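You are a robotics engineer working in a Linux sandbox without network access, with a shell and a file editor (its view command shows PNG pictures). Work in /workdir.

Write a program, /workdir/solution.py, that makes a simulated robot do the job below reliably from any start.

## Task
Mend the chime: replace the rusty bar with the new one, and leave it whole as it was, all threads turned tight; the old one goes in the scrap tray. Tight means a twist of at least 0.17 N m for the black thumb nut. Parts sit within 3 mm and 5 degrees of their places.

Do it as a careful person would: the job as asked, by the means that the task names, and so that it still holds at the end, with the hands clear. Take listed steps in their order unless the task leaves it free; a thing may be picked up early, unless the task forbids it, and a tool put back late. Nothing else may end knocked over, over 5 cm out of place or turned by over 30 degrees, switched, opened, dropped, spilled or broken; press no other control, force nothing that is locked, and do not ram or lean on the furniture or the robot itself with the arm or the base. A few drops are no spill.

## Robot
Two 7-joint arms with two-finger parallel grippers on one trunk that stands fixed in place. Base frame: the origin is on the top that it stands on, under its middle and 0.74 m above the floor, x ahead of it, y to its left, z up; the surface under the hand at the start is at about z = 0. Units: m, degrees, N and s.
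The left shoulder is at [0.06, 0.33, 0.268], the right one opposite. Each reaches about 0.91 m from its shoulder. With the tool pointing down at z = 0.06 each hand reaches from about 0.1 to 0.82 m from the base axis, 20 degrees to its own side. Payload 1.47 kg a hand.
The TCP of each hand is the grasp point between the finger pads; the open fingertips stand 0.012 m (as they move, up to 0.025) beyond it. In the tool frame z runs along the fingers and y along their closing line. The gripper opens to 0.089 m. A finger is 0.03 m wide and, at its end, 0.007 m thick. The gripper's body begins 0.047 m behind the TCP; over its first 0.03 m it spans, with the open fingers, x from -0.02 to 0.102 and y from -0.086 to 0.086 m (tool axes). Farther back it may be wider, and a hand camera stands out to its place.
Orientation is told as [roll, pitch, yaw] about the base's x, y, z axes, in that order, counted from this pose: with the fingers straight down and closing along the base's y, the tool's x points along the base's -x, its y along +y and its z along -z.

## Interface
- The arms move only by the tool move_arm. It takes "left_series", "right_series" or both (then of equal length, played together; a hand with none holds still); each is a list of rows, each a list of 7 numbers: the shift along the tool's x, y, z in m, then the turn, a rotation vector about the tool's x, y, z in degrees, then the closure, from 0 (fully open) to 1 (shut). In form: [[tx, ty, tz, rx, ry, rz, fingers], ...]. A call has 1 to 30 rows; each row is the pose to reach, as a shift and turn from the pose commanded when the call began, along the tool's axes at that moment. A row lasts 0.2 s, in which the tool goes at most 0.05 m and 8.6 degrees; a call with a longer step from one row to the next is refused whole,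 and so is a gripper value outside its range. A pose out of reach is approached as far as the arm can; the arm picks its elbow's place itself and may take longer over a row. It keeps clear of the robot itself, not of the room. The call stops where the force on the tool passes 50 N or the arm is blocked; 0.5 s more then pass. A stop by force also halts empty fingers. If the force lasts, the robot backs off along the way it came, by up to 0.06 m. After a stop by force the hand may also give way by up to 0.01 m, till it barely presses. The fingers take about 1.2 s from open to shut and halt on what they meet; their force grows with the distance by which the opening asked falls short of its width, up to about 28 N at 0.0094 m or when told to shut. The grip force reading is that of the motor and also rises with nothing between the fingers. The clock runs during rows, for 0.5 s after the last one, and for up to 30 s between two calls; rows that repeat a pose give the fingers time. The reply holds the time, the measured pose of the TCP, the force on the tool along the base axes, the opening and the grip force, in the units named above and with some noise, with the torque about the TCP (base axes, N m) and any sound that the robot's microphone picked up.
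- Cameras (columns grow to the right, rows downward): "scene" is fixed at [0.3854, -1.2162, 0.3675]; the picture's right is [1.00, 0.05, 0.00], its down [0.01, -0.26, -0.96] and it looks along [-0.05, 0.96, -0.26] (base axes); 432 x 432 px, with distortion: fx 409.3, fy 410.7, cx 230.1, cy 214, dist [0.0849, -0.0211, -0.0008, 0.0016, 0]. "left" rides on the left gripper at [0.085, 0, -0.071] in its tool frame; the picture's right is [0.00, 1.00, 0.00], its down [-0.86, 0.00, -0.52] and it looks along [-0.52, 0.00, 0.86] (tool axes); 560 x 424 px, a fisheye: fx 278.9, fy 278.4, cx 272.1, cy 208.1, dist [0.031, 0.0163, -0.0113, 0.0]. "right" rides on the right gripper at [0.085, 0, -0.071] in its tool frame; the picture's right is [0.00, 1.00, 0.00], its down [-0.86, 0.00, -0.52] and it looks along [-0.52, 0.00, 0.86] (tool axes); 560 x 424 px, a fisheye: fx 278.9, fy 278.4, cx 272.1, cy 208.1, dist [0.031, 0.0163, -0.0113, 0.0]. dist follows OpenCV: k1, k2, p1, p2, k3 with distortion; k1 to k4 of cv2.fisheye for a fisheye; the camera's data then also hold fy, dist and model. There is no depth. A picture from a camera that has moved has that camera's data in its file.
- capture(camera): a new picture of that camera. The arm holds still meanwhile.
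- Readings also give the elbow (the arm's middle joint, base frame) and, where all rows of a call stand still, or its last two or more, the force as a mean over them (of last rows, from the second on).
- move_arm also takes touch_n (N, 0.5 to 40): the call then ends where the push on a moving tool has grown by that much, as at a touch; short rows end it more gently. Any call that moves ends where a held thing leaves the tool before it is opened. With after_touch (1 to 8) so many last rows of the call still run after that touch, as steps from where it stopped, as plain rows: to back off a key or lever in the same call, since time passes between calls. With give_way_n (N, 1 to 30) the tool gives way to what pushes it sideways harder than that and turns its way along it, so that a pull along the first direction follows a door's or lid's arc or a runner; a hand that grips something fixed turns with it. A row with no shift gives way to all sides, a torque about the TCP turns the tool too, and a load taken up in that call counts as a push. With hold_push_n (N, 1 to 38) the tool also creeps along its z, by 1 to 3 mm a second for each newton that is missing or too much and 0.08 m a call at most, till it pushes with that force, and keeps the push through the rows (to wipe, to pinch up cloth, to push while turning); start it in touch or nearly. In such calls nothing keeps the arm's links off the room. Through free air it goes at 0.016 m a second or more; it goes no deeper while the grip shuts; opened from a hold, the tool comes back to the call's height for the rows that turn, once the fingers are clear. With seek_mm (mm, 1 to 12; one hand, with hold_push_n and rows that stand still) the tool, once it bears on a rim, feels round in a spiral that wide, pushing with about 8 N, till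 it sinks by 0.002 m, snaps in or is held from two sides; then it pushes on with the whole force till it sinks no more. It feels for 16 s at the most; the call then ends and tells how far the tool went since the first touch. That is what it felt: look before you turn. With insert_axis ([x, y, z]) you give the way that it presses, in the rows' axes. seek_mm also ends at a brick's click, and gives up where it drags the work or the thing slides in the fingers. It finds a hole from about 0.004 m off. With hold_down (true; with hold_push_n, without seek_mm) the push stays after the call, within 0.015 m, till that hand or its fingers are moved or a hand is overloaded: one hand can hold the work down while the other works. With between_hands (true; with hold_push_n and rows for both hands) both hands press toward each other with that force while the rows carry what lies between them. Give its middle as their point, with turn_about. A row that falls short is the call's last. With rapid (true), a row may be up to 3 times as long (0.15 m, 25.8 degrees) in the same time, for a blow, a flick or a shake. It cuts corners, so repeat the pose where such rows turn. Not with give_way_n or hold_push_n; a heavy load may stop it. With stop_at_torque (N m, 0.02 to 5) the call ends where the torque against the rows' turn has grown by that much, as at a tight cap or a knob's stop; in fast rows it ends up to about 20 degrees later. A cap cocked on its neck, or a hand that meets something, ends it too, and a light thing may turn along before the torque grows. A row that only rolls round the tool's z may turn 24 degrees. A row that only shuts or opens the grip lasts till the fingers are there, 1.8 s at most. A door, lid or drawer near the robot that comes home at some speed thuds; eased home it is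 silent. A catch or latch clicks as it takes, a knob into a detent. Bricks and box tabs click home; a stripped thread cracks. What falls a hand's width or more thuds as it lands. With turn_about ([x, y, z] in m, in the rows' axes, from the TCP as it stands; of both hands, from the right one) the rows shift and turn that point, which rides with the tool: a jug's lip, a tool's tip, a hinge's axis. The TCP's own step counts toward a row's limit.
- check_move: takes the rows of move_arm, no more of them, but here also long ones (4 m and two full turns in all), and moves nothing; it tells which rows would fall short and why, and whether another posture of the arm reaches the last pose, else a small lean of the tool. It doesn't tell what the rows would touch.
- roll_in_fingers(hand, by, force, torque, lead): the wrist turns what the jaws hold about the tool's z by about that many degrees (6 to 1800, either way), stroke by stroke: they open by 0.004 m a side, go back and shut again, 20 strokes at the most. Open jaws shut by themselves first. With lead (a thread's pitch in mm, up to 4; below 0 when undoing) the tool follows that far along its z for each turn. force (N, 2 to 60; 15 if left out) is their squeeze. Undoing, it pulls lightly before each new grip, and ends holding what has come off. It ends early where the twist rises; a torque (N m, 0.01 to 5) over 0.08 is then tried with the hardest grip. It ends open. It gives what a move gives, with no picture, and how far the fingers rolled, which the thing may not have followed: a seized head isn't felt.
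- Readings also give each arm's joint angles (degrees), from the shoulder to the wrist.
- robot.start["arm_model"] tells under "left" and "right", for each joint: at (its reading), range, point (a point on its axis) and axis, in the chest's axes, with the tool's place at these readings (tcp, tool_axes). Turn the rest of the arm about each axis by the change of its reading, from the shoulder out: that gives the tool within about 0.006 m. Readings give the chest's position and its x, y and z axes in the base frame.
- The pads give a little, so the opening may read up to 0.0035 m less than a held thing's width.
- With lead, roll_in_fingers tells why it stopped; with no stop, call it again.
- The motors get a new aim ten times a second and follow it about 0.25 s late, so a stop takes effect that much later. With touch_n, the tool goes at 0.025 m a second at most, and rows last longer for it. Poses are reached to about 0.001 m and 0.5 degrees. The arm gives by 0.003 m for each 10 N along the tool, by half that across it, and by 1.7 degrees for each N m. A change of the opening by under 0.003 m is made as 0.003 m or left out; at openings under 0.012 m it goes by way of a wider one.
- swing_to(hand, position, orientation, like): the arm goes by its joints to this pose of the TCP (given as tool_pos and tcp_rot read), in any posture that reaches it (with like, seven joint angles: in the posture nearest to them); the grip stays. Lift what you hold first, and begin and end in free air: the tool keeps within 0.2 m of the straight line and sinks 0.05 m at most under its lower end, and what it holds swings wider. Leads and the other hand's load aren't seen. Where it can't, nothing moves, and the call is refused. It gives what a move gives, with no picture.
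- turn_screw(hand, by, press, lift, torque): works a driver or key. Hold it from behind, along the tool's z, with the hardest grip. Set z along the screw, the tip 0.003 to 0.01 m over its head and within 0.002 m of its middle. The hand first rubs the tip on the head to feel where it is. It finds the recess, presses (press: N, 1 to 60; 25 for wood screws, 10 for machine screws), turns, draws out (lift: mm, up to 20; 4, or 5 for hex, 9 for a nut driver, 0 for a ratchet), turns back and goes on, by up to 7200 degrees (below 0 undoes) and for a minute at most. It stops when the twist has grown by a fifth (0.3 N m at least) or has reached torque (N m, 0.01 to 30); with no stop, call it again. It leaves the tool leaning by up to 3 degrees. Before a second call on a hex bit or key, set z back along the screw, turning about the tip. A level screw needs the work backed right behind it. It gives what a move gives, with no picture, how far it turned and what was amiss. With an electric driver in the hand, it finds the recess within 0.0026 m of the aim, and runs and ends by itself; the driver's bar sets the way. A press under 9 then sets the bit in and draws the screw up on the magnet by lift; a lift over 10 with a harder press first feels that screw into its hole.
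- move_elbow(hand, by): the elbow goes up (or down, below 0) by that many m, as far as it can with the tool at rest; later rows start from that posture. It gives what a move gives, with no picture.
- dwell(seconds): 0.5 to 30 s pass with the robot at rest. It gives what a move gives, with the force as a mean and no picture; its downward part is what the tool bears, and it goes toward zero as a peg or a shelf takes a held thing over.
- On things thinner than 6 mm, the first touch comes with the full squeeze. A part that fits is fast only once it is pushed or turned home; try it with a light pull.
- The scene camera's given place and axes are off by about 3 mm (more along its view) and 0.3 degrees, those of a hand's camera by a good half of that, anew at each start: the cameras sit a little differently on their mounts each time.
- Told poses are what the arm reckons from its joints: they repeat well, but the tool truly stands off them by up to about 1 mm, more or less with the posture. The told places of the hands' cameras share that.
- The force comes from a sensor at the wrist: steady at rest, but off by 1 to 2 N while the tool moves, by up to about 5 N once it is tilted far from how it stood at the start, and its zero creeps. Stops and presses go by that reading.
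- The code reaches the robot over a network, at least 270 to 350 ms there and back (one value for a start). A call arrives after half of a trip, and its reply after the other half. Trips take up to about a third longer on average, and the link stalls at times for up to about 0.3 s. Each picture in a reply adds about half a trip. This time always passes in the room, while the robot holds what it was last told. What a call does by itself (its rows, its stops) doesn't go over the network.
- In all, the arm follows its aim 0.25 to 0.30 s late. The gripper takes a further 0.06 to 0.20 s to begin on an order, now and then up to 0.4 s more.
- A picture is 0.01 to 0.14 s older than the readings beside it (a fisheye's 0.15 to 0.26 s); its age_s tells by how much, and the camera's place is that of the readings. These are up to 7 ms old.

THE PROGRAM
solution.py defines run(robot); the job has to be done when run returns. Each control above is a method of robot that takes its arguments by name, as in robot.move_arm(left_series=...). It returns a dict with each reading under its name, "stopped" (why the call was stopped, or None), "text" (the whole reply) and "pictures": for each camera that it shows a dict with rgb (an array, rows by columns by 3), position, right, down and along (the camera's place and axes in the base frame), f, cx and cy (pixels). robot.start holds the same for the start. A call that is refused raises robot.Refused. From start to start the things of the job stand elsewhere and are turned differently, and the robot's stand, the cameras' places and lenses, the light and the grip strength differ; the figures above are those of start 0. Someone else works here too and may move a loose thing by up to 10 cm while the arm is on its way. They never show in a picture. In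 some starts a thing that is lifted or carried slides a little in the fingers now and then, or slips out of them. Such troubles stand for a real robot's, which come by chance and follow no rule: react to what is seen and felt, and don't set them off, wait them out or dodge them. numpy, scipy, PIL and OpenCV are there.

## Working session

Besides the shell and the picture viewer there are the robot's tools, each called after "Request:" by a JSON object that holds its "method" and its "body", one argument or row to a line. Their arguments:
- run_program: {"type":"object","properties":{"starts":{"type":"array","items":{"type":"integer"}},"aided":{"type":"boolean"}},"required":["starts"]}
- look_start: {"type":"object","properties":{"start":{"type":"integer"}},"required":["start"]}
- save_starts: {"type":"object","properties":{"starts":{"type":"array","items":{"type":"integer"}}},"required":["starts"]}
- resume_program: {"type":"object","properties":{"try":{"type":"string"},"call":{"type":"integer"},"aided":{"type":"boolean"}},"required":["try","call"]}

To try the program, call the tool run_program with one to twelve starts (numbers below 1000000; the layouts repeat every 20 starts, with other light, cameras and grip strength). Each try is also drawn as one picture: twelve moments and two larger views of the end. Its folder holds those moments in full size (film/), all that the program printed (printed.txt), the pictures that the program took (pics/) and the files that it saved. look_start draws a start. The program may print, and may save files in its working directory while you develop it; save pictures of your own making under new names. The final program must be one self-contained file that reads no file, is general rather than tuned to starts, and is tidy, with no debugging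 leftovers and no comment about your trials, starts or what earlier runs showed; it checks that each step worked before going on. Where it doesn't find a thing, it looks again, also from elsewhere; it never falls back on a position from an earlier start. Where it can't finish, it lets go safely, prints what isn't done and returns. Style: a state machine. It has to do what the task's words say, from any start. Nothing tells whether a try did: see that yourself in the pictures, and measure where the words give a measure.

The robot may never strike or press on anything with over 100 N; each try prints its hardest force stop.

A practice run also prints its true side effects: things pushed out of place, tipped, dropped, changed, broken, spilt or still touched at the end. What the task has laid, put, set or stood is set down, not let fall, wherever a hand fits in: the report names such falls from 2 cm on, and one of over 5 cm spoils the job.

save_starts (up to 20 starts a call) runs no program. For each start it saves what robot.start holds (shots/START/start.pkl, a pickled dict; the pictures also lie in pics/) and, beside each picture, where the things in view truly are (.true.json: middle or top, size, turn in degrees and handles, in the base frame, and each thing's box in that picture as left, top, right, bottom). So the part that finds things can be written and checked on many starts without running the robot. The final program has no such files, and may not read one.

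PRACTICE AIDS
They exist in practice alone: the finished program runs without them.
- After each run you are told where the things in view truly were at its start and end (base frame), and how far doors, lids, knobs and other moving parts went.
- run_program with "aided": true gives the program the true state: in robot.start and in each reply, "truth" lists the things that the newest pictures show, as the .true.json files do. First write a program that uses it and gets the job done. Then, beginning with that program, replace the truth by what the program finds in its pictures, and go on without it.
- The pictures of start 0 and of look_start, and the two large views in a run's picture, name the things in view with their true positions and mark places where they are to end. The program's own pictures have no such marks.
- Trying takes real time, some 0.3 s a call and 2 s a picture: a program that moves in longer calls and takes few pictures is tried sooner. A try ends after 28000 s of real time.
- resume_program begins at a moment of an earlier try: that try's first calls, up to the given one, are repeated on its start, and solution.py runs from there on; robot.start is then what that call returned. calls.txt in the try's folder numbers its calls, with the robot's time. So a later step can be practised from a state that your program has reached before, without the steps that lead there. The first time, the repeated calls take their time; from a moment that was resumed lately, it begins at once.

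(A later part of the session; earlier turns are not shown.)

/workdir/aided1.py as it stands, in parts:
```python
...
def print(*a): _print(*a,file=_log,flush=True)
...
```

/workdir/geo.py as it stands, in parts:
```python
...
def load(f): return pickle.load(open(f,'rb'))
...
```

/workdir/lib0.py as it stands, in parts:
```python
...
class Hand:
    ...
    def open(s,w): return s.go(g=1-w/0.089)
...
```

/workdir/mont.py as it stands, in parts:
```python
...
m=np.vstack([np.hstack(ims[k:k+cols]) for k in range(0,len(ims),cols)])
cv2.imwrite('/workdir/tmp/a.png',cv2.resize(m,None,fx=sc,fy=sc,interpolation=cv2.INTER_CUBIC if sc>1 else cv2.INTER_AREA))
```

```bash
cd /workdir; cat > short.py <<'E'
import sys,re
for l in open(sys.argv[1]):
    l=l.rstrip()
    if l.startswith(('left_','right_','clock','chest','  File','    ~','      nearF')): continue
    l=re.sub(r"; the commanded pose.*","",l); l=l.replace('the force on the tool changed by as much as was asked','TOUCH').replace('black thumb nut','nut')
    l=re.sub(r"'size': \[[^\]]*\], ","",l); l=l.replace("'name': ","").replace("'centre': ","").replace("'foot_top_z'","z").replace(', ',' ').replace("'","")
    l=re.sub(r"\(.* hand\): ","",l); l=re.sub(r'(?<=[\[ -])0\.','.',l)
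    print(l[:int(sys.argv[2]) if len(sys.argv)>2 else 220])
E
python short.py runs/017_start0/log.txt | tail -n +22 | grep -v "^stroke"
```

```text
roll l 116.8 [.2254 -.2624 .0828] [-.2 .0 -113.6] F [-.1 .1 .1] Mz .01 w .0374 .0 J [68 37 8 89 -5 53 144] fingers rolled: -80.0 strokes: 3
{nut [.226 -.262 .067] yaw: 41.0 tilt: 0 z: [.059 .075]}
roll l 230.4 [.2254 -.2614 .0933] [.1 -.1 -73.2] F [-.1 .6 -.2] Mz .0 w .0245 27.7 J [85 36 -14 89 10 55 175] fingers rolled: -440.0 strokes: 3 stopped: it has come off its thread and is still held
   held nutheld nut [ .0005 -.0003  .0203] yaw 13.2 tilt 0 w .0245 Fz -.2
   held nutheld nut [-.0004  .0002  .0201] yaw 13.0 tilt 0 w .0245 Fz -.4
   held nutheld nut [ .0007 -.0003  .0204] yaw 13.0 tilt 0 w .0245 Fz -.3
   ! l 243.1 [.2952 -.3063 .0464] [.1 .0 135.3] F [.1 .4 .3] Mz .01 w .0245 27.8 J [62 54 12 66 -11 60 30] stopped in row 7 TOUCH
 l 249.8 [.1611 -.1974 .1246] [.0 .2 -153.0] F [-.2 .5 -.3] Mz .02 w .04 .0 J [75 19 4 109 -2 51 107]
roll l 260.4 [.1617 -.1984 .083] [-.1 .0 -113.1] F [-.5 .3 -.3] Mz .01 w .0374 .1 J [78 23 0 111 0 45 146] fingers rolled: -80.0 strokes: 2
{nut [.162 -.198 .067] yaw: 41.0 tilt: 0 z: [.059 .075]}
roll l 380.0 [.1627 -.1978 .0933] [-.2 .3 -102.7] F [.0 .2 -.3] Mz .01 w .0241 27.9 J [77 22 2 110 -1 47 157] fingers rolled: -350.0 strokes: 4 stopped: it has come off its thread and is still held
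   held nutheld nut [.0007 .0002 .0203] yaw -45.3 tilt 0 w .0241 Fz -.3
   held nutheld nut [.0007 .0005 .0211] yaw -45.0 tilt 0 w .0241 Fz .0
   held nutheld nut [ .0003 -.0006  .0205] yaw -45.0 tilt 1 w .0241 Fz -.2
   ! l 392.2 [.3371 -.2638 .0463] [-.1 -.1 135.2] F [.1 -.2 .4] Mz .01 w .0241 28.1 J [52 49 17 75 -16 57 28] stopped in row 7 TOUCH
 l 403.3 [.2514 .2014 .2495] [.4 -.2 -150.4] F [-.3 -.1 -.2] Mz .01 w .0889 .1 J [49 -53 -11 153 -9 78 73]
swing r 406.3 [.3964 -.6653 .3602] [.2 -.1 135.3] F [.2 .1 .3] Mz .03 w .0889 .1 J [-68 0 23 95 0 84 0]
 r 424.9 [.1956 -.2301 .1246] [-.2 .0 134.7] F [.2 .1 .4] Mz .03 w .0403 .1 J [12 -75 29 178 29 76 58]
 r 427.8 [.1965 -.2287 .0718] [-.2 -.1 134.7] F [.4 .2 -.2] Mz .03 w .0403 .0 J [77 -89 -65 181 -65 88 123]
bar r 429.5 [.1961 -.229 .0716] [-.1 .0 134.7] F [-1.2 -.8 .1] Mz .08 w .0281 27.9 J [77 -89 -65 181 -65 88 123]
   held oldheld rusty bar [-.0015  .0001  .0196] yaw .0 tilt 0 w .0281 Fz .1
 r 431.9 [.1963 -.2292 .0868] [-.2 .0 134.7] F [.4 .1 -1.2] Mz .03 w .0281 28.4 J [78 -91 -60 179 -60 90 124]
   held oldheld rusty bar [-.0011  .0007  .0203] yaw .0 tilt 0 w .0281 Fz -1.5
   held oldheld rusty bar [-.0013  .0006  .0186] yaw .0 tilt 0 w .0281 Fz -1.2
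   held oldheld rusty bar [-.0014  .0005  .0185] yaw .0 tilt 0 w .0281 Fz -1.4
   ! r 447.4 [.546 -.5524 .0289] [-.1 .0 134.7] F [.8 .1 .5] Mz .03 w .0281 27.7 J [92 -93 -86 107 -91 93 64] stopped in row 9 TOUCH
{new bar [.353 -.463 .019] yaw: -66.0 tilt: 0 z: [.017 .022]}
{new bar [.353 -.463 .019] yaw: -66.0 tilt: 0 z: [.017 .022]}
 r 459.7 [.3527 -.4636 .0383] [-.1 .0 114.0] F [.1 .4 .5] Mz .03 w .0421 .1 J [58 -95 -85 151 -89 96 96]
newbar r 461.5 [.3528 -.4635 .0385] [-.2 .0 114.0] F [-.2 .0 1.4] Mz .06 w .0281 28.0 J [58 -95 -85 151 -89 96 96]
   held newheld new bar [-.0008  .0006  .0195] yaw .0 tilt 0 w .0281 Fz 1.4
   held newheld new bar [ .0003 -.0001  .0193] yaw .0 tilt 0 w .0281 Fz -1.2
   held newheld new bar [-.0001  .0001  .0201] yaw .0 tilt 0 w .0281 Fz -1.1
   held newheld new bar [.     .0004 .0196] yaw .0 tilt 0 w .0281 Fz -1.2
   held newheld new bar [-.0004  .      .0196] yaw .0 tilt 0 w .0281 Fz -1.0
   held newheld new bar [-.0001  .0001  .0195] yaw .0 tilt 0 w .0281 Fz -.9
[ .1945 -.2295  .    ] {new bar [.193 -.23 .07] yaw: -45.0 tilt: 0 z: [.067 .073]}
   ! r 478.6 [.1938 -.2301 .0718] [-.1 .0 135.0] F [.0 .4 1.0] Mz .04 w .0281 27.7 J [80 -97 -69 181 -69 96 126] stopped in row 15 TOUCH
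   held newheld new bar [ .0001 -.0002  .0198] yaw .0 tilt 0 w .0281 Fz 1.0
{new bar [.194 -.23 .052] yaw: -45.0 tilt: 0 z: [.05 .055]}
{new bar [.194 -.23 .052] yaw: -45.0 tilt: 0 z: [.05 .055]}
 r 488.9 [.3976 -.6643 .3609] [.0 .0 135.6] F [.2 .1 .3] Mz .03 w .0889 .1 J [85 -77 -47 88 -75 131 48]
swing r 494.4 [.397 -.6641 .3601] [.0 .2 135.3] F [.3 .1 .2] Mz .03 w .0889 .1 J [-136 6 96 95 -6 84 5]
[ .338 -.264  .026]
nut l 507.9 [.3353 -.2646 .0468] [.1 .3 134.7] F [-.3 -.1 -.1] Mz .0 w .0241 27.9 J [52 49 17 76 -16 56 28]
   held nutheld nut [ .0007 -.0003  .0208] yaw -45.0 tilt 0 w .0241 Fz -.1
   held nutheld nut [.0007 .0001 .0208] yaw -45.0 tilt 0 w .0241 Fz -.5
   held nutheld nut [-.0002  .0004  .0203] yaw -45.0 tilt 1 w .0241 Fz .1
   held nutheld nut [.0011 .0001 .0211] yaw -45.0 tilt 1 w .0241 Fz -.2
   ! l 522.1 [.1602 -.1965 .0893] [.2 -.3 -93.6] F [-.6 .1 .1] Mz .01 w .0241 28.0 J [80 22 -1 112 0 45 165] stopped in row 10 TOUCH
   held nutheld nut [ .0006 -.0003  .0203] yaw -44.4 tilt 1 w .0241 Fz .1
{nut [.16 -.196 .069] yaw: 42.0 tilt: 1 z: [.06 .077]}
started l 525.6 [.1609 -.1955 .0875] [.0 .1 146.5] F [2.0 .6 2.7] Mz .04 w .0241 28.1 J [61 23 18 112 -10 46 52]
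   ! l 528.0 [.1605 -.1951 .0875] [.0 .1 146.5] F [.7 .3 -.4] Mz .0 w .0241 28.2 J [61 23 18 112 -10 45 52] stopped in row 5 TOUCH
tug l 528.0 [.1605 -.1951 .0875] [.0 .1 146.5] F [.7 .3 -.4] Mz .0 w .0241 28.2 J [61 23 18 112 -10 45 52] stopped in row 5 TOUCH
roll l 641.1 [.1613 -.1979 .0827] [-.2 .0 103.7] F [-.5 -.1 -.1] Mz .01 w .0371 .1 J [53 26 27 111 -16 46 14] fingers rolled: 252.0 strokes: 5 stopped: the twist at the wrist rose to the torque asked for
{nut [.161 -.198 .062] yaw: -3.0 tilt: 0 z: [.054 .07]}
roll l 658.4 [.1633 -.1971 .0819] [.0 .2 -162.6] F [-.8 -.1 .0] Mz .02 w .0371 .0 J [68 23 11 111 -6 45 101] fingers rolled: 2.0 strokes: 2 stopped: the twist at the wrist rose to the torque asked for
{nut [.161 -.198 .062] yaw: .0 tilt: 0 z: [.054 .07]}
[ .293 -.306  .026]
nut l 666.7 [.2931 -.3058 .0452] [.0 -.1 135.0] F [-.7 -.3 .1] Mz .01 w .0241 27.8 J [59 55 17 66 -16 60 32]
   held nutheld nut [.0001 .0002 .0192] yaw 14.0 tilt 0 w .0241 Fz .1
   held nutheld nut [ .0008 -.0002  .0181] yaw 14.0 tilt 0 w .0241 Fz -.4
   held nutheld nut [ .0006 -.0002  .0192] yaw 13.0 tilt 0 w .0241 Fz .3
   held nutheld nut [-.      .0001  .0192] yaw 13.0 tilt 0 w .0241 Fz .1
   ! l 680.8 [.2263 -.2619 .0865] [-.1 .1 -93.1] F [-.5 .3 .6] Mz .02 w .0241 28.5 J [78 36 -4 89 3 54 159] stopped in row 10 TOUCH
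   held nutheld nut [-.0002 -.0003  .0195] yaw 14.1 tilt 0 w .0241 Fz .6
{nut [.226 -.262 .067] yaw: 101.0 tilt: 0 z: [.059 .075]}
started l 684.2 [.226 -.2615 .0862] [.0 -.1 147.1] F [-1.0 1.9 3.9] Mz .02 w .0241 27.8 J [60 37 17 89 -13 54 49]
   ! l 686.5 [.226 -.2618 .0862] [.0 -.1 147.0] F [-.7 -.4 .0] Mz -.01 w .0241 28.1 J [60 37 17 89 -13 54 49] stopped in row 5 TOUCH
tug l 686.5 [.226 -.2618 .0862] [.0 -.1 147.0] F [-.7 -.4 .0] Mz -.01 w .0241 28.1 J [60 37 17 89 -13 54 49] stopped in row 5 TOUCH
roll l 785.0 [.2256 -.2615 .0823] [-.3 -.1 13.1] F [-1.3 -.4 .1] Mz .03 w .0371 .1 J [44 44 39 89 -31 58 -74] fingers rolled: 240.0 strokes: 3 stopped: the twist at the wrist rose to the torque asked for
{nut [.225 -.262 .062] yaw: 87.0 tilt: 0 z: [.054 .07]}
roll l 805.2 [.2257 -.2616 .0819] [.1 -.1 -167.2] F [-1.2 -.2 .0] Mz .03 w .0371 .0 J [69 36 6 90 -4 53 90] fingers rolled: 1.0 strokes: 2 stopped: the twist at the wrist rose to the torque asked for
{nut [.225 -.262 .062] yaw: 87.0 tilt: 0 z: [.054 .07]}
{chime cover [.25 .2 .039] yaw: -45.0 tilt: 0 z: [.0 .078]}
   held coverheld chime cover [-.0481  .0139  .171 ] yaw -89.0 tilt 0 w .0245 Fz -.1
   held coverheld chime cover [ .1506 -.0707  .1702] yaw -89.0 tilt 0 w .0245 Fz .0
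   held coverheld chime cover [ .2499 -.2502  .1703] yaw -89.0 tilt 0 w .0245 Fz -.3
   held coverheld chime cover [ .2504 -.2503  .1261] yaw -89.0 tilt 0 w .0245 Fz -.5
   ! l 846.0 [.2252 -.3631 .1473] [.2 .2 -135.1] F [-.8 -.2 -.3] Mz .03 w .0245 21.3 J [76 67 2 25 -2 87 122] left hand out of reach approached as far as the arm can: row 18 (row 18: the arm is stretched; short by .012 m
left hand out of reach approached as far as the arm can: row 18 (row 18: the arm is stretched; short by .012 m and .0 degrees)
left joints allow a turn about the tools z of: [.0 -50.0]
Traceback (most recent call last):
RuntimeError: trouble
```

```bash
cd /workdir; ls runs/017_start0/*.pkl | xargs -n1 basename | tr '\n' ' '; tail -22 runs/017_start0/calls.txt; cat > pk.py <<'E'
import sys,cv2,numpy as np,pickle
sc=float(sys.argv[1]); cols=int(sys.argv[2]); ims=[]
for f in sys.argv[3:]:
    im=pickle.load(open(f,'rb'))['pic']['rgb'][:,:,::-1].copy(); cv2.putText(im,f.split('/')[-2][4:]+'/'+f.split('/')[-1][:-4],(5,15),0,0.5,(0,255,255)); ims.append(im)
h=max(i.shape[0] for i in ims); w=max(i.shape[1] for i in ims)
ims=[cv2.copyMakeBorder(i,0,h-i.shape[0],0,w-i.shape[1],cv2.BORDER_CONSTANT) for i in ims]
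while len(ims)%cols: ims.append(np.zeros_like(ims[0]))
m=np.vstack([np.hstack(ims[k:k+cols]) for k in range(0,len(ims),cols)])
cv2.imwrite('/workdir/tmp/a.png',cv2.resize(m,None,fx=sc,fy=sc,interpolation=cv2.INTER_CUBIC if sc>1 else cv2.INTER_AREA))
E
python pk.py 0.9 3 $(ls runs/017_start0/*.pkl | tail -8 | head -6)
```

```text
00_surveyA.pkl 01_surveyA.pkl 02_surveyB.pkl 03_surveyB.pkl 04_nearA.pkl 05_nearB.pkl 06_spotA.pkl 07_spotB.pkl 08_cover0.pkl 09_cover1.pkl 10_cover2.pkl 11_cover3.pkl 12_coverheld.pkl 13_coverheld.pkl 14_coverheld.pkl 15_coverheld.pkl 16_coverheld.pkl 17_coverdown.pkl 18_open.pkl 19_open.pkl 20_open.pkl 21_overnut.pkl 22_unscrewing.pkl 23_nutheld.pkl 24_nutheld.pkl 25_nutheld.pkl 26_nutdown.pkl 27_overnut.pkl 28_unscrewing.pkl 29_nutheld.pkl 30_nutheld.pkl 31_nutheld.pkl 32_nutdown.pkl 33_nonuts.pkl 34_tray.pkl 35_nopen.pkl 36_nopen.pkl 37_nopen.pkl 38_overbar.pkl 39_oldheld.pkl 40_oldheld.pkl 41_oldheld.pkl 42_overtray.pkl 43_oldheld.pkl 44_olddown.pkl 45_newbar.pkl 46_newbar.pkl 47_newheld.pkl 48_newheld.pkl 49_newheld.pkl 50_newheld.pkl 51_newheld.pkl 52_newheld.pkl 53_newheld.pkl 54_newdown.pkl 55_withnew.pkl 56_loosenut.pkl 57_nutheld.pkl 58_nutheld.pkl 59_nutheld.pkl 60_nutheld.pkl 61_nutheld.pkl 62_tight.pkl 63_tight.pkl 64_loosenut.pkl 65_nutheld.pkl 66_nutheld.pkl 67_nutheld.pkl 68_nutheld.pkl 69_nutheld.pkl 70_tight.pkl 71_tight.pkl 72_done.pkl 73_coveraside.pkl 74_coveraside.pkl 75_coverheld.pkl 76_coverheld.pkl 77_coverheld.pkl 78_coverheld.pkl 79_trouble.pkl 274 805.2 s roll_in_fingers
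275 805.6 s capture
276 807.1 s move_arm
277 809.2 s move_arm
278 809.5 s capture
279 812.6 s move_arm
280 814.9 s move_arm
281 815.2 s capture
282 816.9 s move_arm
283 817.2 s capture
284 819.1 s move_arm
285 824.9 s move_arm
286 827.9 s move_arm
287 828.3 s capture
288 831.7 s move_arm
289 832.1 s capture
290 835.5 s move_arm
291 835.9 s capture
292 837.7 s move_arm
293 838.0 s capture
294 846.0 s move_arm
295 846.4 s capture
```

View /workdir/tmp/a.png

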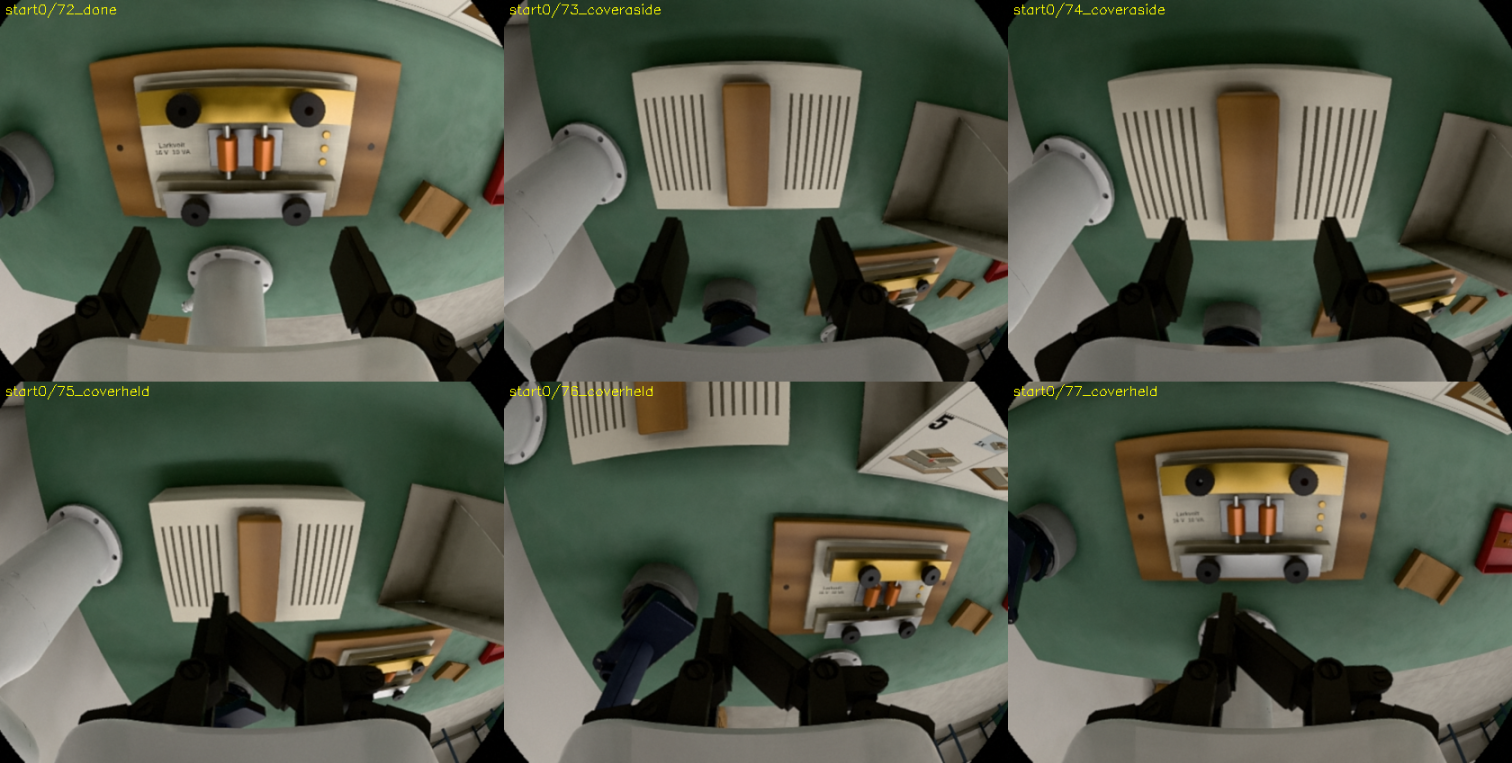

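```bash
cd /workdir; python short.py runs/017_start14/log.txt 170| grep -v "^stroke" | grep -v "held nutheld\|^pull" | cut -c1-190 | awk 'NR<=22 || NR>=62'
```

```text
 l 8.4 [.4923 -.0285 .3196] [.1 -.1 140.6] F [.5 .1 -.2] Mz .0 w .0887 .1 J [37 17 3 80 0 82 0]
 r 13.9 [.3839 -.5303 .3217] [.1 .1 148.3] F [.1 -.2 .1] Mz .01 w .0887 .1 J [-33 -19 1 120 0 78 0]
 r 18.8 [.346 -.3183 .2001] [.1 .2 135.2] F [.0 -.2 .4] Mz .01 w .0 16.3 J [-25 -39 25 152 17 65 31]
 l 29.2 [.1907 -.1353 .3205] [-.1 .0 -135.1] F [.2 -.3 .0] Mz -.01 w .0887 .0 J [25 1 49 100 0 78 119]
 l 39.4 [.1909 -.1625 .1696] [-.3 .1 -134.9] F [.4 .0 -.4] Mz .0 w .0648 .0 J [36 14 41 112 -11 56 128]
   ! r 45.3 [.2886 -.2616 .0465] [-.2 -24.8 135.3] F [.1 -.3 .7] Mz .0 w .0 22.2 J [-21 -9 25 160 30 49 23] stopped in row 6 TOUCH
holding r 46.9 [.2888 -.2615 .0465] [.3 -25.1 135.1] F [-3.4 .4 11.2] Mz -.01 w .0 21.5 J [-21 -9 25 160 29 49 24]
gripped l 50.1 [.1912 -.1623 .1044] [-.1 .1 -134.8] F [1.9 .8 .3] Mz -.06 w .0401 28.3 J [39 20 38 117 -17 47 132]
   held coverheld chime cover [-.0009 -.0002  .0475] yaw -90.0 tilt 0 w .0401 Fz -1.7
   held coverheld chime cover [-.0012  .0002  .0471] yaw -90.0 tilt 0 w .0401 Fz -1.3
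   held coverheld chime cover [-.0009  .0004  .0545] yaw -90.0 tilt 0 w .0401 Fz -1.2
   held coverheld chime cover [-.0007  .0011  .0546] yaw -90.0 tilt 0 w .0401 Fz -1.6
   held coverheld chime cover [-.0006  .0002  .0541] yaw -90.0 tilt 0 w .0401 Fz -1.5
   ! l 75.2 [.2789 .2112 .0933] [-.2 .0 -135.0] F [.3 .1 -.4] Mz -.04 w .0401 28.0 J [31 -32 -2 170 -2 42 75] stopped in row 5 TOUCH
 l 78.7 [.2785 .2113 .2039] [.0 .0 -135.0] F [.1 -.1 .0] Mz -.01 w .0644 .2 J [30 -45 -1 158 -1 67 74]
 r 81.6 [.3974 -.6653 .3599] [.2 -.1 135.0] F [.0 -.3 .5] Mz .02 w .0887 .2 J [-40 0 -4 95 0 84 0]
swing r 84.6 [.3966 -.6651 .3601] [.0 -.1 135.0] F [.3 -.5 -.2] Mz .01 w .0887 .0 J [-134 6 94 95 -6 85 5]
rusty {rusty bar [.159 -.195 .052] yaw: -45.0 tilt: 0 z: [.05 .055]}
 l 101.1 [.192 -.2283 .1239] [.1 -.1 -152.8] F [-.2 .0 .1] Mz -.01 w .0401 .1 J [51 29 29 99 -16 55 114]
roll l 119.8 [.1908 -.2266 .0822] [.0 .0 -113.5] F [.1 .4 .1] Mz -.01 w .0376 .1 J [66 29 11 102 -7 48 148] fingers rolled: -80.0 strokes: 3
{nut [.19 -.228 .067] yaw: 40.0 tilt: 0 z: [.059 .075]}
roll l 243.0 [.1903 -.2265 .093] [.3 -.3 -103.0] F [-.4 .3 .3] Mz -.01 w .0243 28.0 J [72 27 4 102 -3 49 155] fingers rolled: -350.0 strokes: 4 stopped: it has come off i
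   ! l 540.6 [.1254 -.1612 .0863] [.1 -.2 146.8] F [-.7 1.7 -.3] Mz .02 w .0243 27.9 J [57 17 25 121 -10 42 56] stopped in row 5 TOUCH
tug l 540.6 [.1254 -.1612 .0863] [.1 -.2 146.8] F [-.7 1.7 -.3] Mz .02 w .0243 27.9 J [57 17 25 121 -10 42 56] stopped in row 5 TOUCH
roll l 641.0 [.125 -.164 .0829] [-.2 -.2 18.1] F [.3 .5 .5] Mz -.01 w .0365 .1 J [37 24 47 120 -26 45 -60] fingers rolled: 229.0 strokes: 3 stopped: the twist at the wris
{nut [.125 -.164 .062] yaw: 93.0 tilt: 0 z: [.054 .07]}
roll l 661.4 [.1258 -.1637 .0831] [.0 -.3 -161.7] F [.1 .9 .2] Mz -.02 w .0372 .0 J [64 17 18 121 -7 42 106] fingers rolled: 1.0 strokes: 2 stopped: the twist at the wris
{nut [.125 -.164 .062] yaw: 93.0 tilt: 0 z: [.054 .07]}
[ .259 -.275  .026]
nut l 670.0 [.2584 -.2751 .0453] [-.3 -.1 135.0] F [-.1 .6 .2] Mz -.01 w .0239 27.9 J [56 46 21 82 -19 54 37]
   ! l 684.1 [.1892 -.2278 .0865] [.0 .1 -93.3] F [-.4 1.9 -.1] Mz .01 w .0239 28.1 J [76 28 0 102 0 49 163] stopped in row 9 TOUCH
{nut [.189 -.228 .067] yaw: 41.0 tilt: 0 z: [.059 .075]}
started l 687.6 [.1893 -.2282 .0862] [.0 .1 146.9] F [-.6 4.1 3.9] Mz .02 w .0239 28.0 J [58 30 21 101 -14 50 53]
   ! l 690.0 [.1893 -.2282 .0862] [.0 .1 147.0] F [.0 1.2 -.2] Mz -.01 w .0239 28.0 J [58 30 21 101 -14 50 53] stopped in row 5 TOUCH
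tug l 690.0 [.1893 -.2282 .0862] [.0 .1 147.0] F [.0 1.2 -.2] Mz -.01 w .0239 28.0 J [58 30 21 101 -14 50 53] stopped in row 5 TOUCH
roll l 802.3 [.1895 -.2283 .0824] [-.2 -.3 -167.0] F [-.1 1.1 .2] Mz .01 w .0372 .1 J [66 30 11 101 -7 49 94] fingers rolled: 249.0 strokes: 4 stopped: the twist at the w
{nut [.189 -.229 .062] yaw: 27.0 tilt: 0 z: [.054 .07]}
roll l 817.2 [.1897 -.2284 .0815] [-.1 .2 -155.5] F [-.2 .8 .4] Mz .0 w .0372 .1 J [69 29 9 101 -6 49 105] fingers rolled: 1.0 strokes: 2 stopped: the twist at the wrist 
{nut [.189 -.229 .062] yaw: 36.0 tilt: 0 z: [.054 .07]}
{chime cover [.279 .211 .039] yaw: -45.0 tilt: 0 z: [.0 .078]}
   held coverheld chime cover [ .0003 -.      .0485] yaw -90.0 tilt 0 w .0401 Fz -1.3
   held coverheld chime cover [.0005 .0002 .0488] yaw -90.0 tilt 0 w .0401 Fz -1.5
   held coverheld chime cover [-.0009 -.      .0477] yaw -90.0 tilt 0 w .0401 Fz -1.8
   held coverheld chime cover [-.0006 -.0003  .0477] yaw -90.0 tilt 0 w .0401 Fz -1.3
   held coverheld chime cover [-.0008  .0002  .0477] yaw -90.0 tilt 0 w .0401 Fz -1.4
   ! l 853.3 [.1907 -.1643 .1069] [-.1 .1 -134.7] F [-.1 .4 -1.1] Mz .0 w .0401 28.2 J [58 17 17 116 -7 46 125] stopped in row 16 TOUCH
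   held coverheld chime cover [-.0004 -.0006  .0479] yaw -90.3 tilt 0 w .0401 Fz -1.1
{chime cover [.19 -.164 .059] yaw: -45.0 tilt: 0 z: [.019 .098]}
press8 l 856.4 [.1908 -.1646 .1065] [.0 .2 -134.8] F [-.5 2.5 6.6] Mz -.02 w .0401 28.2 J [58 17 17 116 -7 46 125]
press14 l 858.9 [.1908 -.1648 .1065] [.0 .2 -134.8] F [-1.1 5.3 12.5] Mz -.03 w .0401 27.7 J [58 17 17 116 -7 46 125]
press20 l 861.5 [.1908 -.166 .1053] [.1 .1 -134.8] F [-2.1 5.0 15.6] Mz -.1 w .0401 28.0 J [58 17 17 116 -7 46 125] heard: snap
press26 l 864.1 [.1909 -.166 .1052] [.1 .0 -134.8] F [-3.7 11.3 26.3] Mz -.21 w .0401 27.7 J [58 17 17 116 -7 46 125]
press32 l 866.6 [.1909 -.1662 .1051] [.0 .0 -134.8] F [-3.9 14.2 31.6] Mz -.06 w .0401 27.9 J [58 17 17 116 -7 46 125]
   held coverheld chime cover [ .0002 -.0001  .0481] yaw -90.2 tilt 0 w .0401 Fz 31.6
{chime cover [.191 -.166 .057] yaw: -45.0 tilt: 0 z: [.018 .096]}
tug l 869.9 [.1909 -.1662 .1051] [.1 .0 -134.8] F [-1.7 4.4 14.3] Mz .31 w .0401 27.7 J [58 17 17 116 -7 46 125]
{chime cover [.191 -.167 .057] yaw: -45.0 tilt: 0 z: [.018 .096]}
```

```bash
cd /workdir; python short.py runs/017_start19/log.txt 200| grep -v "^stroke" | grep -v "held nutheld\|^pull\|held coverheld" | tail -n +4 | head -36
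```

```text
 r 26.5 [.2324 .1633 .3202] [.0 .1 135.1] F [-.3 .2 .0] Mz .01 w .0888 .0 J [50 9 22 91 -3 80 118]
 r 36.0 [.2328 .1909 .1694] [.0 .0 135.1] F [.3 .0 .6] Mz .01 w .0648 .0 J [54 19 19 103 -7 58 121]
   ! l 41.5 [.3316 .2886 .0462] [-.1 -24.9 -135.2] F [-.7 .9 1.1] Mz .07 w .0 22.5 J [-16 -1 14 152 22 50 24] stopped in row 7 TOUCH
holding l 42.9 [.3316 .2886 .0462] [-.1 -25.0 -135.2] F [-4.0 .4 10.5] Mz .1 w .0 21.9 J [-16 -1 14 152 22 50 25]
gripped r 46.6 [.2333 .1912 .1041] [-.1 .0 135.0] F [1.0 1.8 .1] Mz -.26 w .0401 27.9 J [55 24 18 107 -9 49 123]
   ! r 69.0 [.353 .0002 .0862] [-.1 .0 135.0] F [.3 -.4 -1.5] Mz .0 w .0401 27.3 J [38 7 10 133 -2 38 95] stopped in row 9 TOUCH
 r 72.2 [.3531 .0001 .1958] [-.2 .0 135.0] F [.1 -.5 -.1] Mz .01 w .0643 .0 J [37 -3 10 126 0 56 92]
 l 74.6 [.4009 .6601 .3591] [.2 -.3 -136.2] F [-.2 -.5 -.1] Mz .0 w .0888 .0 J [-33 0 -10 95 0 84 0]
swing l 77.7 [.4036 .6578 .3601] [.0 -.2 -136.4] F [-.1 -.3 .0] Mz -.01 w .0888 .0 J [-133 6 93 95 -6 85 5]
rusty {rusty bar [.266 .158 .052] yaw: 45.0 tilt: 0 z: [.05 .055]}
 r 92.1 [.299 .1905 .1252] [-.2 -.2 153.1] F [.5 -.1 .5] Mz .01 w .0396 .2 J [48 26 19 100 -10 54 99]
roll r 102.8 [.2978 .1901 .0829] [.1 .0 -167.1] F [-.1 -.2 .2] Mz .01 w .0377 .1 J [46 31 21 102 -14 49 61] fingers rolled: -80.0 strokes: 2
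{nut [.298 .19 .067] yaw: 125.0 tilt: 0 z: [.059 .075]}
roll r 208.7 [.2987 .1904 .0934] [.0 -.1 73.1] F [-.3 -.1 .1] Mz .0 w .0247 28.0 J [18 45 59 99 -44 61 -160] fingers rolled: -460.0 strokes: 3 stopped: it has come off its thread and is still held
   ! r 227.7 [.3022 .2997 .0458] [.0 -.1 -135.1] F [.0 -.3 .8] Mz .01 w .0247 28.2 J [57 54 19 67 -18 60 32] stopped in row 8 TOUCH
 r 233.9 [.2343 .1251 .125] [-.1 -.1 153.1] F [.0 -.1 .0] Mz .01 w .0396 .1 J [56 11 12 121 -3 47 98]
roll r 252.7 [.2356 .1261 .0834] [-.1 .1 -168.1] F [-.1 .2 .5] Mz .01 w .0377 .1 J [50 16 19 123 -8 41 62] fingers rolled: -80.0 strokes: 3
{nut [.235 .126 .067] yaw: 126.0 tilt: 0 z: [.059 .075]}
roll r 344.6 [.2351 .1262 .0927] [-.1 -.1 83.0] F [-.4 -.2 .3] Mz .0 w .0247 28.3 J [8 30 64 121 -36 50 -168] fingers rolled: -290.0 strokes: 2 stopped: it has come off its thread and is still held
   ! r 363.1 [.3453 .2575 .0461] [.0 .1 -135.0] F [-.4 -.2 1.2] Mz .01 w .0247 28.3 J [47 50 24 76 -21 57 30] stopped in row 8 TOUCH
 r 373.2 [.3529 -.0001 .2505] [-.1 -.1 150.3] F [-.5 .0 .5] Mz .01 w .0888 .0 J [40 -6 8 120 1 66 77]
swing l 376.0 [.4031 .6583 .36] [-.1 -.2 -136.4] F [-.3 .0 .2] Mz -.01 w .0888 .1 J [-73 0 30 95 0 84 0]
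 l 393.9 [.2683 .1583 .124] [-.1 .3 -135.1] F [-.5 .2 .2] Mz -.01 w .0396 .1 J [-19 -59 60 160 51 70 43]
 l 395.8 [.2686 .1579 .0709] [-.2 .3 -135.1] F [-.8 .2 .3] Mz .0 w .0396 .0 J [-22 -51 71 163 59 58 41]
bar l 397.2 [.2686 .158 .0719] [-.1 .3 -135.0] F [-.7 .6 .3] Mz -.01 w .0281 28.2 J [-22 -51 70 163 59 58 41]
   held oldheld rusty bar [-.0012  .0003  .0199] yaw .0 tilt 0 w .0281 Fz .3
 l 399.5 [.2689 .1578 .0866] [-.1 .3 -135.1] F [-.7 .1 -1.5] Mz -.01 w .0281 28.4 J [-20 -53 67 162 57 61 42]
   held oldheld rusty bar [-.0015  .      .0196] yaw .0 tilt 0 w .0281 Fz -1.3
   held oldheld rusty bar [-.0011 -.0002  .022 ] yaw -.0 tilt 1 w .0281 Fz -1.3
   ! l 407.1 [.4612 .4212 .1083] [.0 .2 -135.0] F [-.5 .8 .5] Mz -.02 w .0 22.5 J [-82 -1 69 139 1 41 31] stopped in row 8 the held thing left the tool
left joints allow a turn about the tools z of: [200.0 -180.0]
stopped in row 8 the held thing left the tool
Traceback (most recent call last):
```

```bash
cd /workdir; python - <<'E'
import pickle,glob,numpy as np
for s in (0,14,16,19):
    print('start',s); last={}
    for f in sorted(glob.glob(f'runs/017_start{s}/*.pkl')):
        d=pickle.load(open(f,'rb'))
        for t in d['truth']:
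            if 'centre' not in t or t['name'] not in ('door chime base','leaflet','card rest','scrap tray'): continue
            v=np.array([*t['centre'][:2],t['yaw']/1000])
            if t['name'] in last and np.abs(v-last[t['name']]).max()>0.0015: print('  ',f.split('/')[-1],d['read']['clock'],t['name'],last[t['name']],'->',v)
            if t['name'] not in last or np.abs(v-last[t['name']]).max()>0.0015: last[t['name']]=v
E
python short.py runs/017_start16/log.txt 150| grep -v "^stroke\|^pull" | grep "held cover\|newheld\|oldheld\|press\|^roll\|!"
```

```text
start 0
start 14
   14_coverheld.pkl 66.1 leaflet [ 0.472 -0.076 -0.037] -> [ 0.473 -0.073 -0.038]
   15_coverheld.pkl 70.1 leaflet [ 0.473 -0.073 -0.038] -> [ 0.491 -0.068 -0.041]
   61_nutheld.pkl 534.8 door chime base [ 0.191 -0.163 -0.045] -> [ 0.19  -0.16  -0.046]
   62_tight.pkl 641.0 door chime base [ 0.19  -0.16  -0.046] -> [ 0.19  -0.164 -0.046]
   81_coverheld.pkl 866.6 door chime base [ 0.19  -0.164 -0.046] -> [ 0.191 -0.166 -0.045]
start 16
   61_nutheld.pkl 519.0 door chime base [ 0.262 -0.163 -0.045] -> [ 0.264 -0.157 -0.047]
   62_tight.pkl 851.0 door chime base [ 0.264 -0.157 -0.047] -> [ 0.276 -0.159 -0.046]
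   63_tight.pkl 866.5 door chime base [ 0.276 -0.159 -0.046] -> [ 0.275 -0.161 -0.045]
   81_coverheld.pkl 1059.7 door chime base [ 0.275 -0.161 -0.045] -> [ 0.278 -0.165 -0.045]
start 19
   ! r 41.7 [.3605 -.2615 .0459] [-.2 -25.1 135.1] F [-.4 -.2 .7] Mz -.02 w .0 21.7 J [-35 4 37 147 21 48 30] stopped in row 7 TOUCH
   held coverheld chime cover [-.0001  .0003  .0472] yaw -90.0 tilt 0 w .04 Fz -1.7
   held coverheld chime cover [-.0002  .0011  .0466] yaw -90.0 tilt 0 w .04 Fz -1.8
   held coverheld chime cover [-.0014  .0009  .0472] yaw -90.0 tilt 0 w .04 Fz -1.6
   held coverheld chime cover [-.0013 -.0002  .0469] yaw -90.0 tilt 0 w .04 Fz -1.4
   held coverheld chime cover [-.001   .0002  .0471] yaw -90.0 tilt 0 w .04 Fz -1.9
   ! l 73.3 [.2504 .2008 .0858] [-.2 .1 -134.9] F [.2 -.2 -1.4] Mz -.01 w .04 28.1 J [33 -36 0 174 0 42 79] stopped in row 9 TOUCH
roll l 117.7 [.2611 -.2271 .0839] [.0 .1 -113.9] F [.0 .0 -.2] Mz .0 w .038 .0 J [62 32 8 96 -6 51 140] fingers rolled: -80.0 strokes: 3
roll l 235.5 [.2621 -.2264 .0931] [.1 -.2 -63.2] F [.1 .2 -.5] Mz .0 w .024 28.0 J [91 34 -26 96 18 53 175] fingers rolled: -450.0 strokes: 4 stopped:
   ! l 248.1 [.3318 -.2716 .0457] [-.1 -.1 135.2] F [-.2 .4 .3] Mz .0 w .024 27.9 J [64 49 2 74 -2 56 22] stopped in row 8 TOUCH
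roll l 265.1 [.1985 -.1629 .0832] [.0 -.1 -112.9] F [-.1 .1 -.3] Mz .0 w .0376 .1 J [78 19 -4 118 2 42 139] fingers rolled: -80.0 strokes: 2
roll l 380.4 [.1982 -.1637 .0926] [-.3 .4 -93.0] F [-.2 .1 -.2] Mz -.01 w .0244 27.6 J [74 18 0 116 0 45 161] fingers rolled: -420.0 strokes: 3 stoppe
   ! l 393.3 [.3743 -.2291 .0432] [.0 -.2 135.0] F [-.3 .3 .5] Mz .0 w .024 27.9 J [48 47 16 81 -14 54 23] stopped in row 10 TOUCH
   held oldheld rusty bar [-.0005 -.0005  .0203] yaw .0 tilt 0 w .028 Fz .2
   held oldheld rusty bar [-.0002 -.0006  .0198] yaw .0 tilt 0 w .028 Fz -1.6
   held oldheld rusty bar [ .0001 -.0007  .0195] yaw .0 tilt 0 w .028 Fz -1.5
   held oldheld rusty bar [ .0006 -.0006  .02  ] yaw .0 tilt 0 w .028 Fz -1.5
   ! r 447.1 [.58 -.516 .0286] [-.1 .0 134.9] F [.4 -.4 .0] Mz .0 w .028 27.9 J [-27 31 8 108 -7 39 30] stopped in row 9 TOUCH
   held newheld new bar [-.0001 -.0011  .0205] yaw .0 tilt 0 w .028 Fz .2
   held newheld new bar [-.0009 -.0009  .02  ] yaw .0 tilt 0 w .028 Fz -1.5
   held newheld new bar [-.0001 -.0007  .0195] yaw .0 tilt 0 w .028 Fz -1.1
   held newheld new bar [-.0013 -.0009  .0198] yaw .0 tilt 0 w .028 Fz -1.3
   held newheld new bar [-.0001 -.0005  .0198] yaw .0 tilt 0 w .028 Fz -1.5
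   held newheld new bar [-.0002 -.0004  .0199] yaw .0 tilt 0 w .028 Fz -1.5
   ! r 478.0 [.2301 -.1962 .0727] [-.1 -.1 134.9] F [-.1 .0 -1.1] Mz .0 w .028 27.4 J [13 -42 35 176 33 45 61] stopped in row 16 TOUCH
   held newheld new bar [-.0009 -.0007  .0207] yaw .1 tilt 0 w .028 Fz -1.1
   ! l 519.0 [.1985 -.1616 .0824] [.3 .0 -92.9] F [-.4 -.1 .3] Mz .0 w .024 28.2 J [75 19 -1 118 0 42 161] stopped in row 14 TOUCH
roll l 660.5 [.2009 -.1567 .0849] [-.5 .3 26.9] F [-.2 .9 -.4] Mz .01 w .0364 .0 J [33 23 42 118 -22 44 -63] fingers rolled: 900.0 strokes: 6
roll l 723.7 [.2003 -.1547 .0854] [-.7 -.1 26.6] F [.2 .8 -.7] Mz .0 w .0376 .1 J [32 23 43 119 -23 44 -63] fingers rolled: 900.0 strokes: 7
roll l 786.9 [.2002 -.1551 .0857] [-1.2 -.5 25.7] F [-.2 1.1 -.4] Mz .02 w .0376 .0 J [32 23 43 119 -24 44 -63] fingers rolled: 900.0 strokes: 7
roll l 851.0 [.199 -.1547 .0873] [-1.1 -.4 25.5] F [-.4 1.1 -.5] Mz .0 w .0376 .1 J [32 23 44 119 -23 44 -63] fingers rolled: 900.0 strokes: 7
roll l 866.5 [.1996 -.1621 .083] [-.2 .1 117.1] F [-.3 1.1 -.3] Mz .0 w .036 .2 J [47 21 28 117 -14 44 21] fingers rolled: 90.0 strokes: 2
   ! l 887.9 [.2741 -.2257 .086] [.0 .1 -93.2] F [-.9 1.4 -1.1] Mz .01 w .024 27.8 J [71 33 -3 95 2 51 154] stopped in row 9 TOUCH
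roll l 993.4 [.2747 -.2258 .08] [.1 .0 9.5] F [-.1 1.1 .0] Mz .0 w .036 .1 J [36 41 40 94 -31 56 -82] fingers rolled: 230.0 strokes: 3 stopped: the tw
roll l 1013.8 [.2755 -.2253 .082] [.0 .1 -156.2] F [-.3 1.1 -.2] Mz .01 w .0376 .1 J [64 33 5 95 -3 51 95] fingers rolled: .0 strokes: 2 stopped: the 
   held coverheld chime cover [-.0001 -.0001  .0472] yaw -90.0 tilt 0 w .04 Fz -1.9
   held coverheld chime cover [-.0001  .0002  .0478] yaw -90.0 tilt 0 w .04 Fz -1.8
   held coverheld chime cover [.0001 .0001 .0542] yaw -90.0 tilt 0 w .04 Fz -1.6
   held coverheld chime cover [.0001 .0002 .0531] yaw -90.0 tilt 0 w .04 Fz -1.5
   held coverheld chime cover [.0006 .0005 .0538] yaw -90.0 tilt 0 w .04 Fz -1.6
   ! l 1046.8 [.2758 -.1614 .1124] [.0 .0 -135.1] F [-.3 .7 .1] Mz .02 w .04 27.0 J [64 20 2 110 -1 49 111] stopped in row 12 TOUCH
   held coverheld chime cover [ .0004 -.0001  .0534] yaw -89.9 tilt 0 w .04 Fz .1
press8 l 1049.8 [.2759 -.1619 .1123] [-.1 .0 -135.1] F [-2.4 3.0 6.8] Mz .02 w .04 27.7 J [64 20 2 110 0 49 111]
press14 l 1052.2 [.276 -.1621 .112] [-.1 .0 -135.1] F [-2.9 5.0 13.2] Mz .01 w .04 27.7 J [64 20 2 110 -1 49 111]
press20 l 1054.7 [.276 -.1622 .1109] [.0 .0 -135.1] F [-3.9 7.5 18.4] Mz .19 w .04 27.7 J [64 20 2 110 -1 49 111] heard: snap
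press26 l 1057.2 [.2763 -.1631 .111] [.0 -.1 -135.1] F [-4.8 10.5 25.0] Mz -.17 w .04 27.7 J [64 20 2 110 0 49 111]
press32 l 1059.7 [.2773 -.1645 .1108] [.3 -.2 -135.1] F [-6.1 11.4 30.5] Mz .04 w .04 27.6 J [64 20 2 110 -1 48 111]
   held coverheld chime cover [.0003 .0006 .0538] yaw -89.9 tilt 0 w .04 Fz 30.5
```

```bash
cd /workdir; python - <<'E'
import pickle,glob,numpy as np
for s in (16,14,0):
  print(s)
  for f in sorted(glob.glob(f'runs/017_start{s}/*.pkl'))[58:64]:
    d=pickle.load(open(f,'rb')); r=d['read']
    print(f.split('/')[-1],r['clock'],r['left_tool_pos'],r['left_ft_force'],[ (t['name'][-4:],t['centre'],t['yaw'],t['tilt']) for t in d['truth'] if t['name'] in('door chime base',) or (t['name']=='black thumb nut' and np.hypot(*(np.array(t['centre'])-r['left_tool_pos'])[:2])<0.03)], r['text'].split('\n')[-3][:100] if 'chest' not in r['text'].split('\n')[-3] else '')
E
python pk.py 0.9 3 $(ls runs/017_start16/*.pkl | sed -n '59,64p')
```

```text
16
58_nutheld.pkl 506.3 [0.3759, -0.2279, 0.105] [-0.5, 0.4, 0.0] [(' nut', [0.376, -0.227, 0.087], -30.0, 0), ('base', [0.263, -0.163, 0.03], -45.0, 0)] left joints allow a turn about the tool's z of: [220.0, -170.0]
59_nutheld.pkl 513.2 [0.1985, -0.1625, 0.1039] [-0.3, 0.2, -0.2] [(' nut', [0.199, -0.164, 0.086], 102.0, 1), ('base', [0.263, -0.163, 0.03], -45.0, 0)] left joints allow a turn about the tool's z of: [360.0, -20.0]
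60_nutheld.pkl 514.9 [0.1981, -0.1606, 0.0926] [-0.3, 0.3, -0.1] [(' nut', [0.199, -0.162, 0.075], 102.0, 1), ('base', [0.263, -0.163, 0.03], -45.0, 0)] left joints allow a turn about the tool's z of: [360.0, -20.0]
61_nutheld.pkl 519.0 [0.1985, -0.1616, 0.0824] [-0.4, -0.1, 0.3] [(' nut', [0.199, -0.164, 0.064], 102.0, 7), ('base', [0.264, -0.157, 0.03], -47.0, 0)] 
62_tight.pkl 851.0 [0.199, -0.1547, 0.0873] [-0.4, 1.1, -0.5] [(' nut', [0.201, -0.155, 0.063], 10.0, 0), ('base', [0.276, -0.159, 0.03], -46.0, 0)] 
63_tight.pkl 866.5 [0.1996, -0.1621, 0.083] [-0.3, 1.1, -0.3] [(' nut', [0.202, -0.166, 0.063], -78.0, 0), ('base', [0.275, -0.161, 0.03], -45.0, 0)] 
14
58_nutheld.pkl 522.1 [0.3018, -0.2282, 0.1045] [0.2, 0.8, 0.0] [(' nut', [0.302, -0.229, 0.085], -31.0, 0), ('base', [0.19, -0.163, 0.03], -45.0, 0)] left joints allow a turn about the tool's z of: [230.0, -180.0]
59_nutheld.pkl 529.4 [0.1255, -0.1619, 0.1049] [0.1, 0.1, -0.1] [(' nut', [0.125, -0.162, 0.085], 100.0, 0), ('base', [0.19, -0.163, 0.03], -45.0, 0)] left joints allow a turn about the tool's z of: [360.0, 0.0]
60_nutheld.pkl 531.3 [0.1253, -0.1618, 0.0949] [0.2, 0.9, -0.4] [(' nut', [0.125, -0.161, 0.075], 100.0, 0), ('base', [0.19, -0.163, 0.03], -45.0, 0)] left joints allow a turn about the tool's z of: [360.0, -10.0]
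61_nutheld.pkl 534.8 [0.1259, -0.1618, 0.0866] [0.3, -0.1, 0.1] [(' nut', [0.126, -0.159, 0.067], 108.0, 0), ('base', [0.19, -0.16, 0.03], -46.0, 0)] 
62_tight.pkl 641.0 [0.125, -0.164, 0.0829] [0.3, 0.5, 0.5] [(' nut', [0.125, -0.164, 0.062], 93.0, 0), ('base', [0.19, -0.164, 0.03], -46.0, 0)] fingers rolled: 229.0
63_tight.pkl 661.4 [0.1258, -0.1637, 0.0831] [0.1, 0.9, 0.2] [(' nut', [0.125, -0.164, 0.062], 93.0, 0), ('base', [0.19, -0.164, 0.03], -46.0, 0)] fingers rolled: 1.0
0
58_nutheld.pkl 510.2 [0.3355, -0.2643, 0.1068] [-0.3, -0.1, -0.5] [(' nut', [0.336, -0.265, 0.086], -90.0, 0), ('base', [0.227, -0.197, 0.03], -45.0, 0)] left joints allow a turn about the tool's z of: [220.0, -160.0]
59_nutheld.pkl 517.0 [0.1605, -0.1957, 0.1053] [-0.4, -0.3, 0.1] [(' nut', [0.161, -0.196, 0.085], 42.0, 1), ('base', [0.227, -0.197, 0.03], -45.0, 0)] left joints allow a turn about the tool's z of: [190.0, -10.0]
60_nutheld.pkl 518.8 [0.1598, -0.196, 0.0961] [-0.5, -0.2, -0.2] [(' nut', [0.16, -0.195, 0.075], 42.0, 1), ('base', [0.227, -0.197, 0.03], -45.0, 0)] left joints allow a turn about the tool's z of: [190.0, -10.0]
61_nutheld.pkl 522.1 [0.1602, -0.1965, 0.0893] [-0.6, 0.1, 0.1] [(' nut', [0.16, -0.196, 0.069], 42.0, 1), ('base', [0.227, -0.197, 0.03], -45.0, 0)] 
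62_tight.pkl 641.1 [0.1613, -0.1979, 0.0827] [-0.5, -0.1, -0.1] [(' nut', [0.161, -0.198, 0.062], -3.0, 0), ('base', [0.226, -0.197, 0.03], -45.0, 0)] fingers rolled: 252.0
63_tight.pkl 658.4 [0.1633, -0.1971, 0.0819] [-0.8, -0.1, 0.0] [(' nut', [0.161, -0.198, 0.062], 0.0, 0), ('base', [0.226, -0.197, 0.03], -45.0, 0)] fingers rolled: 2.0
```

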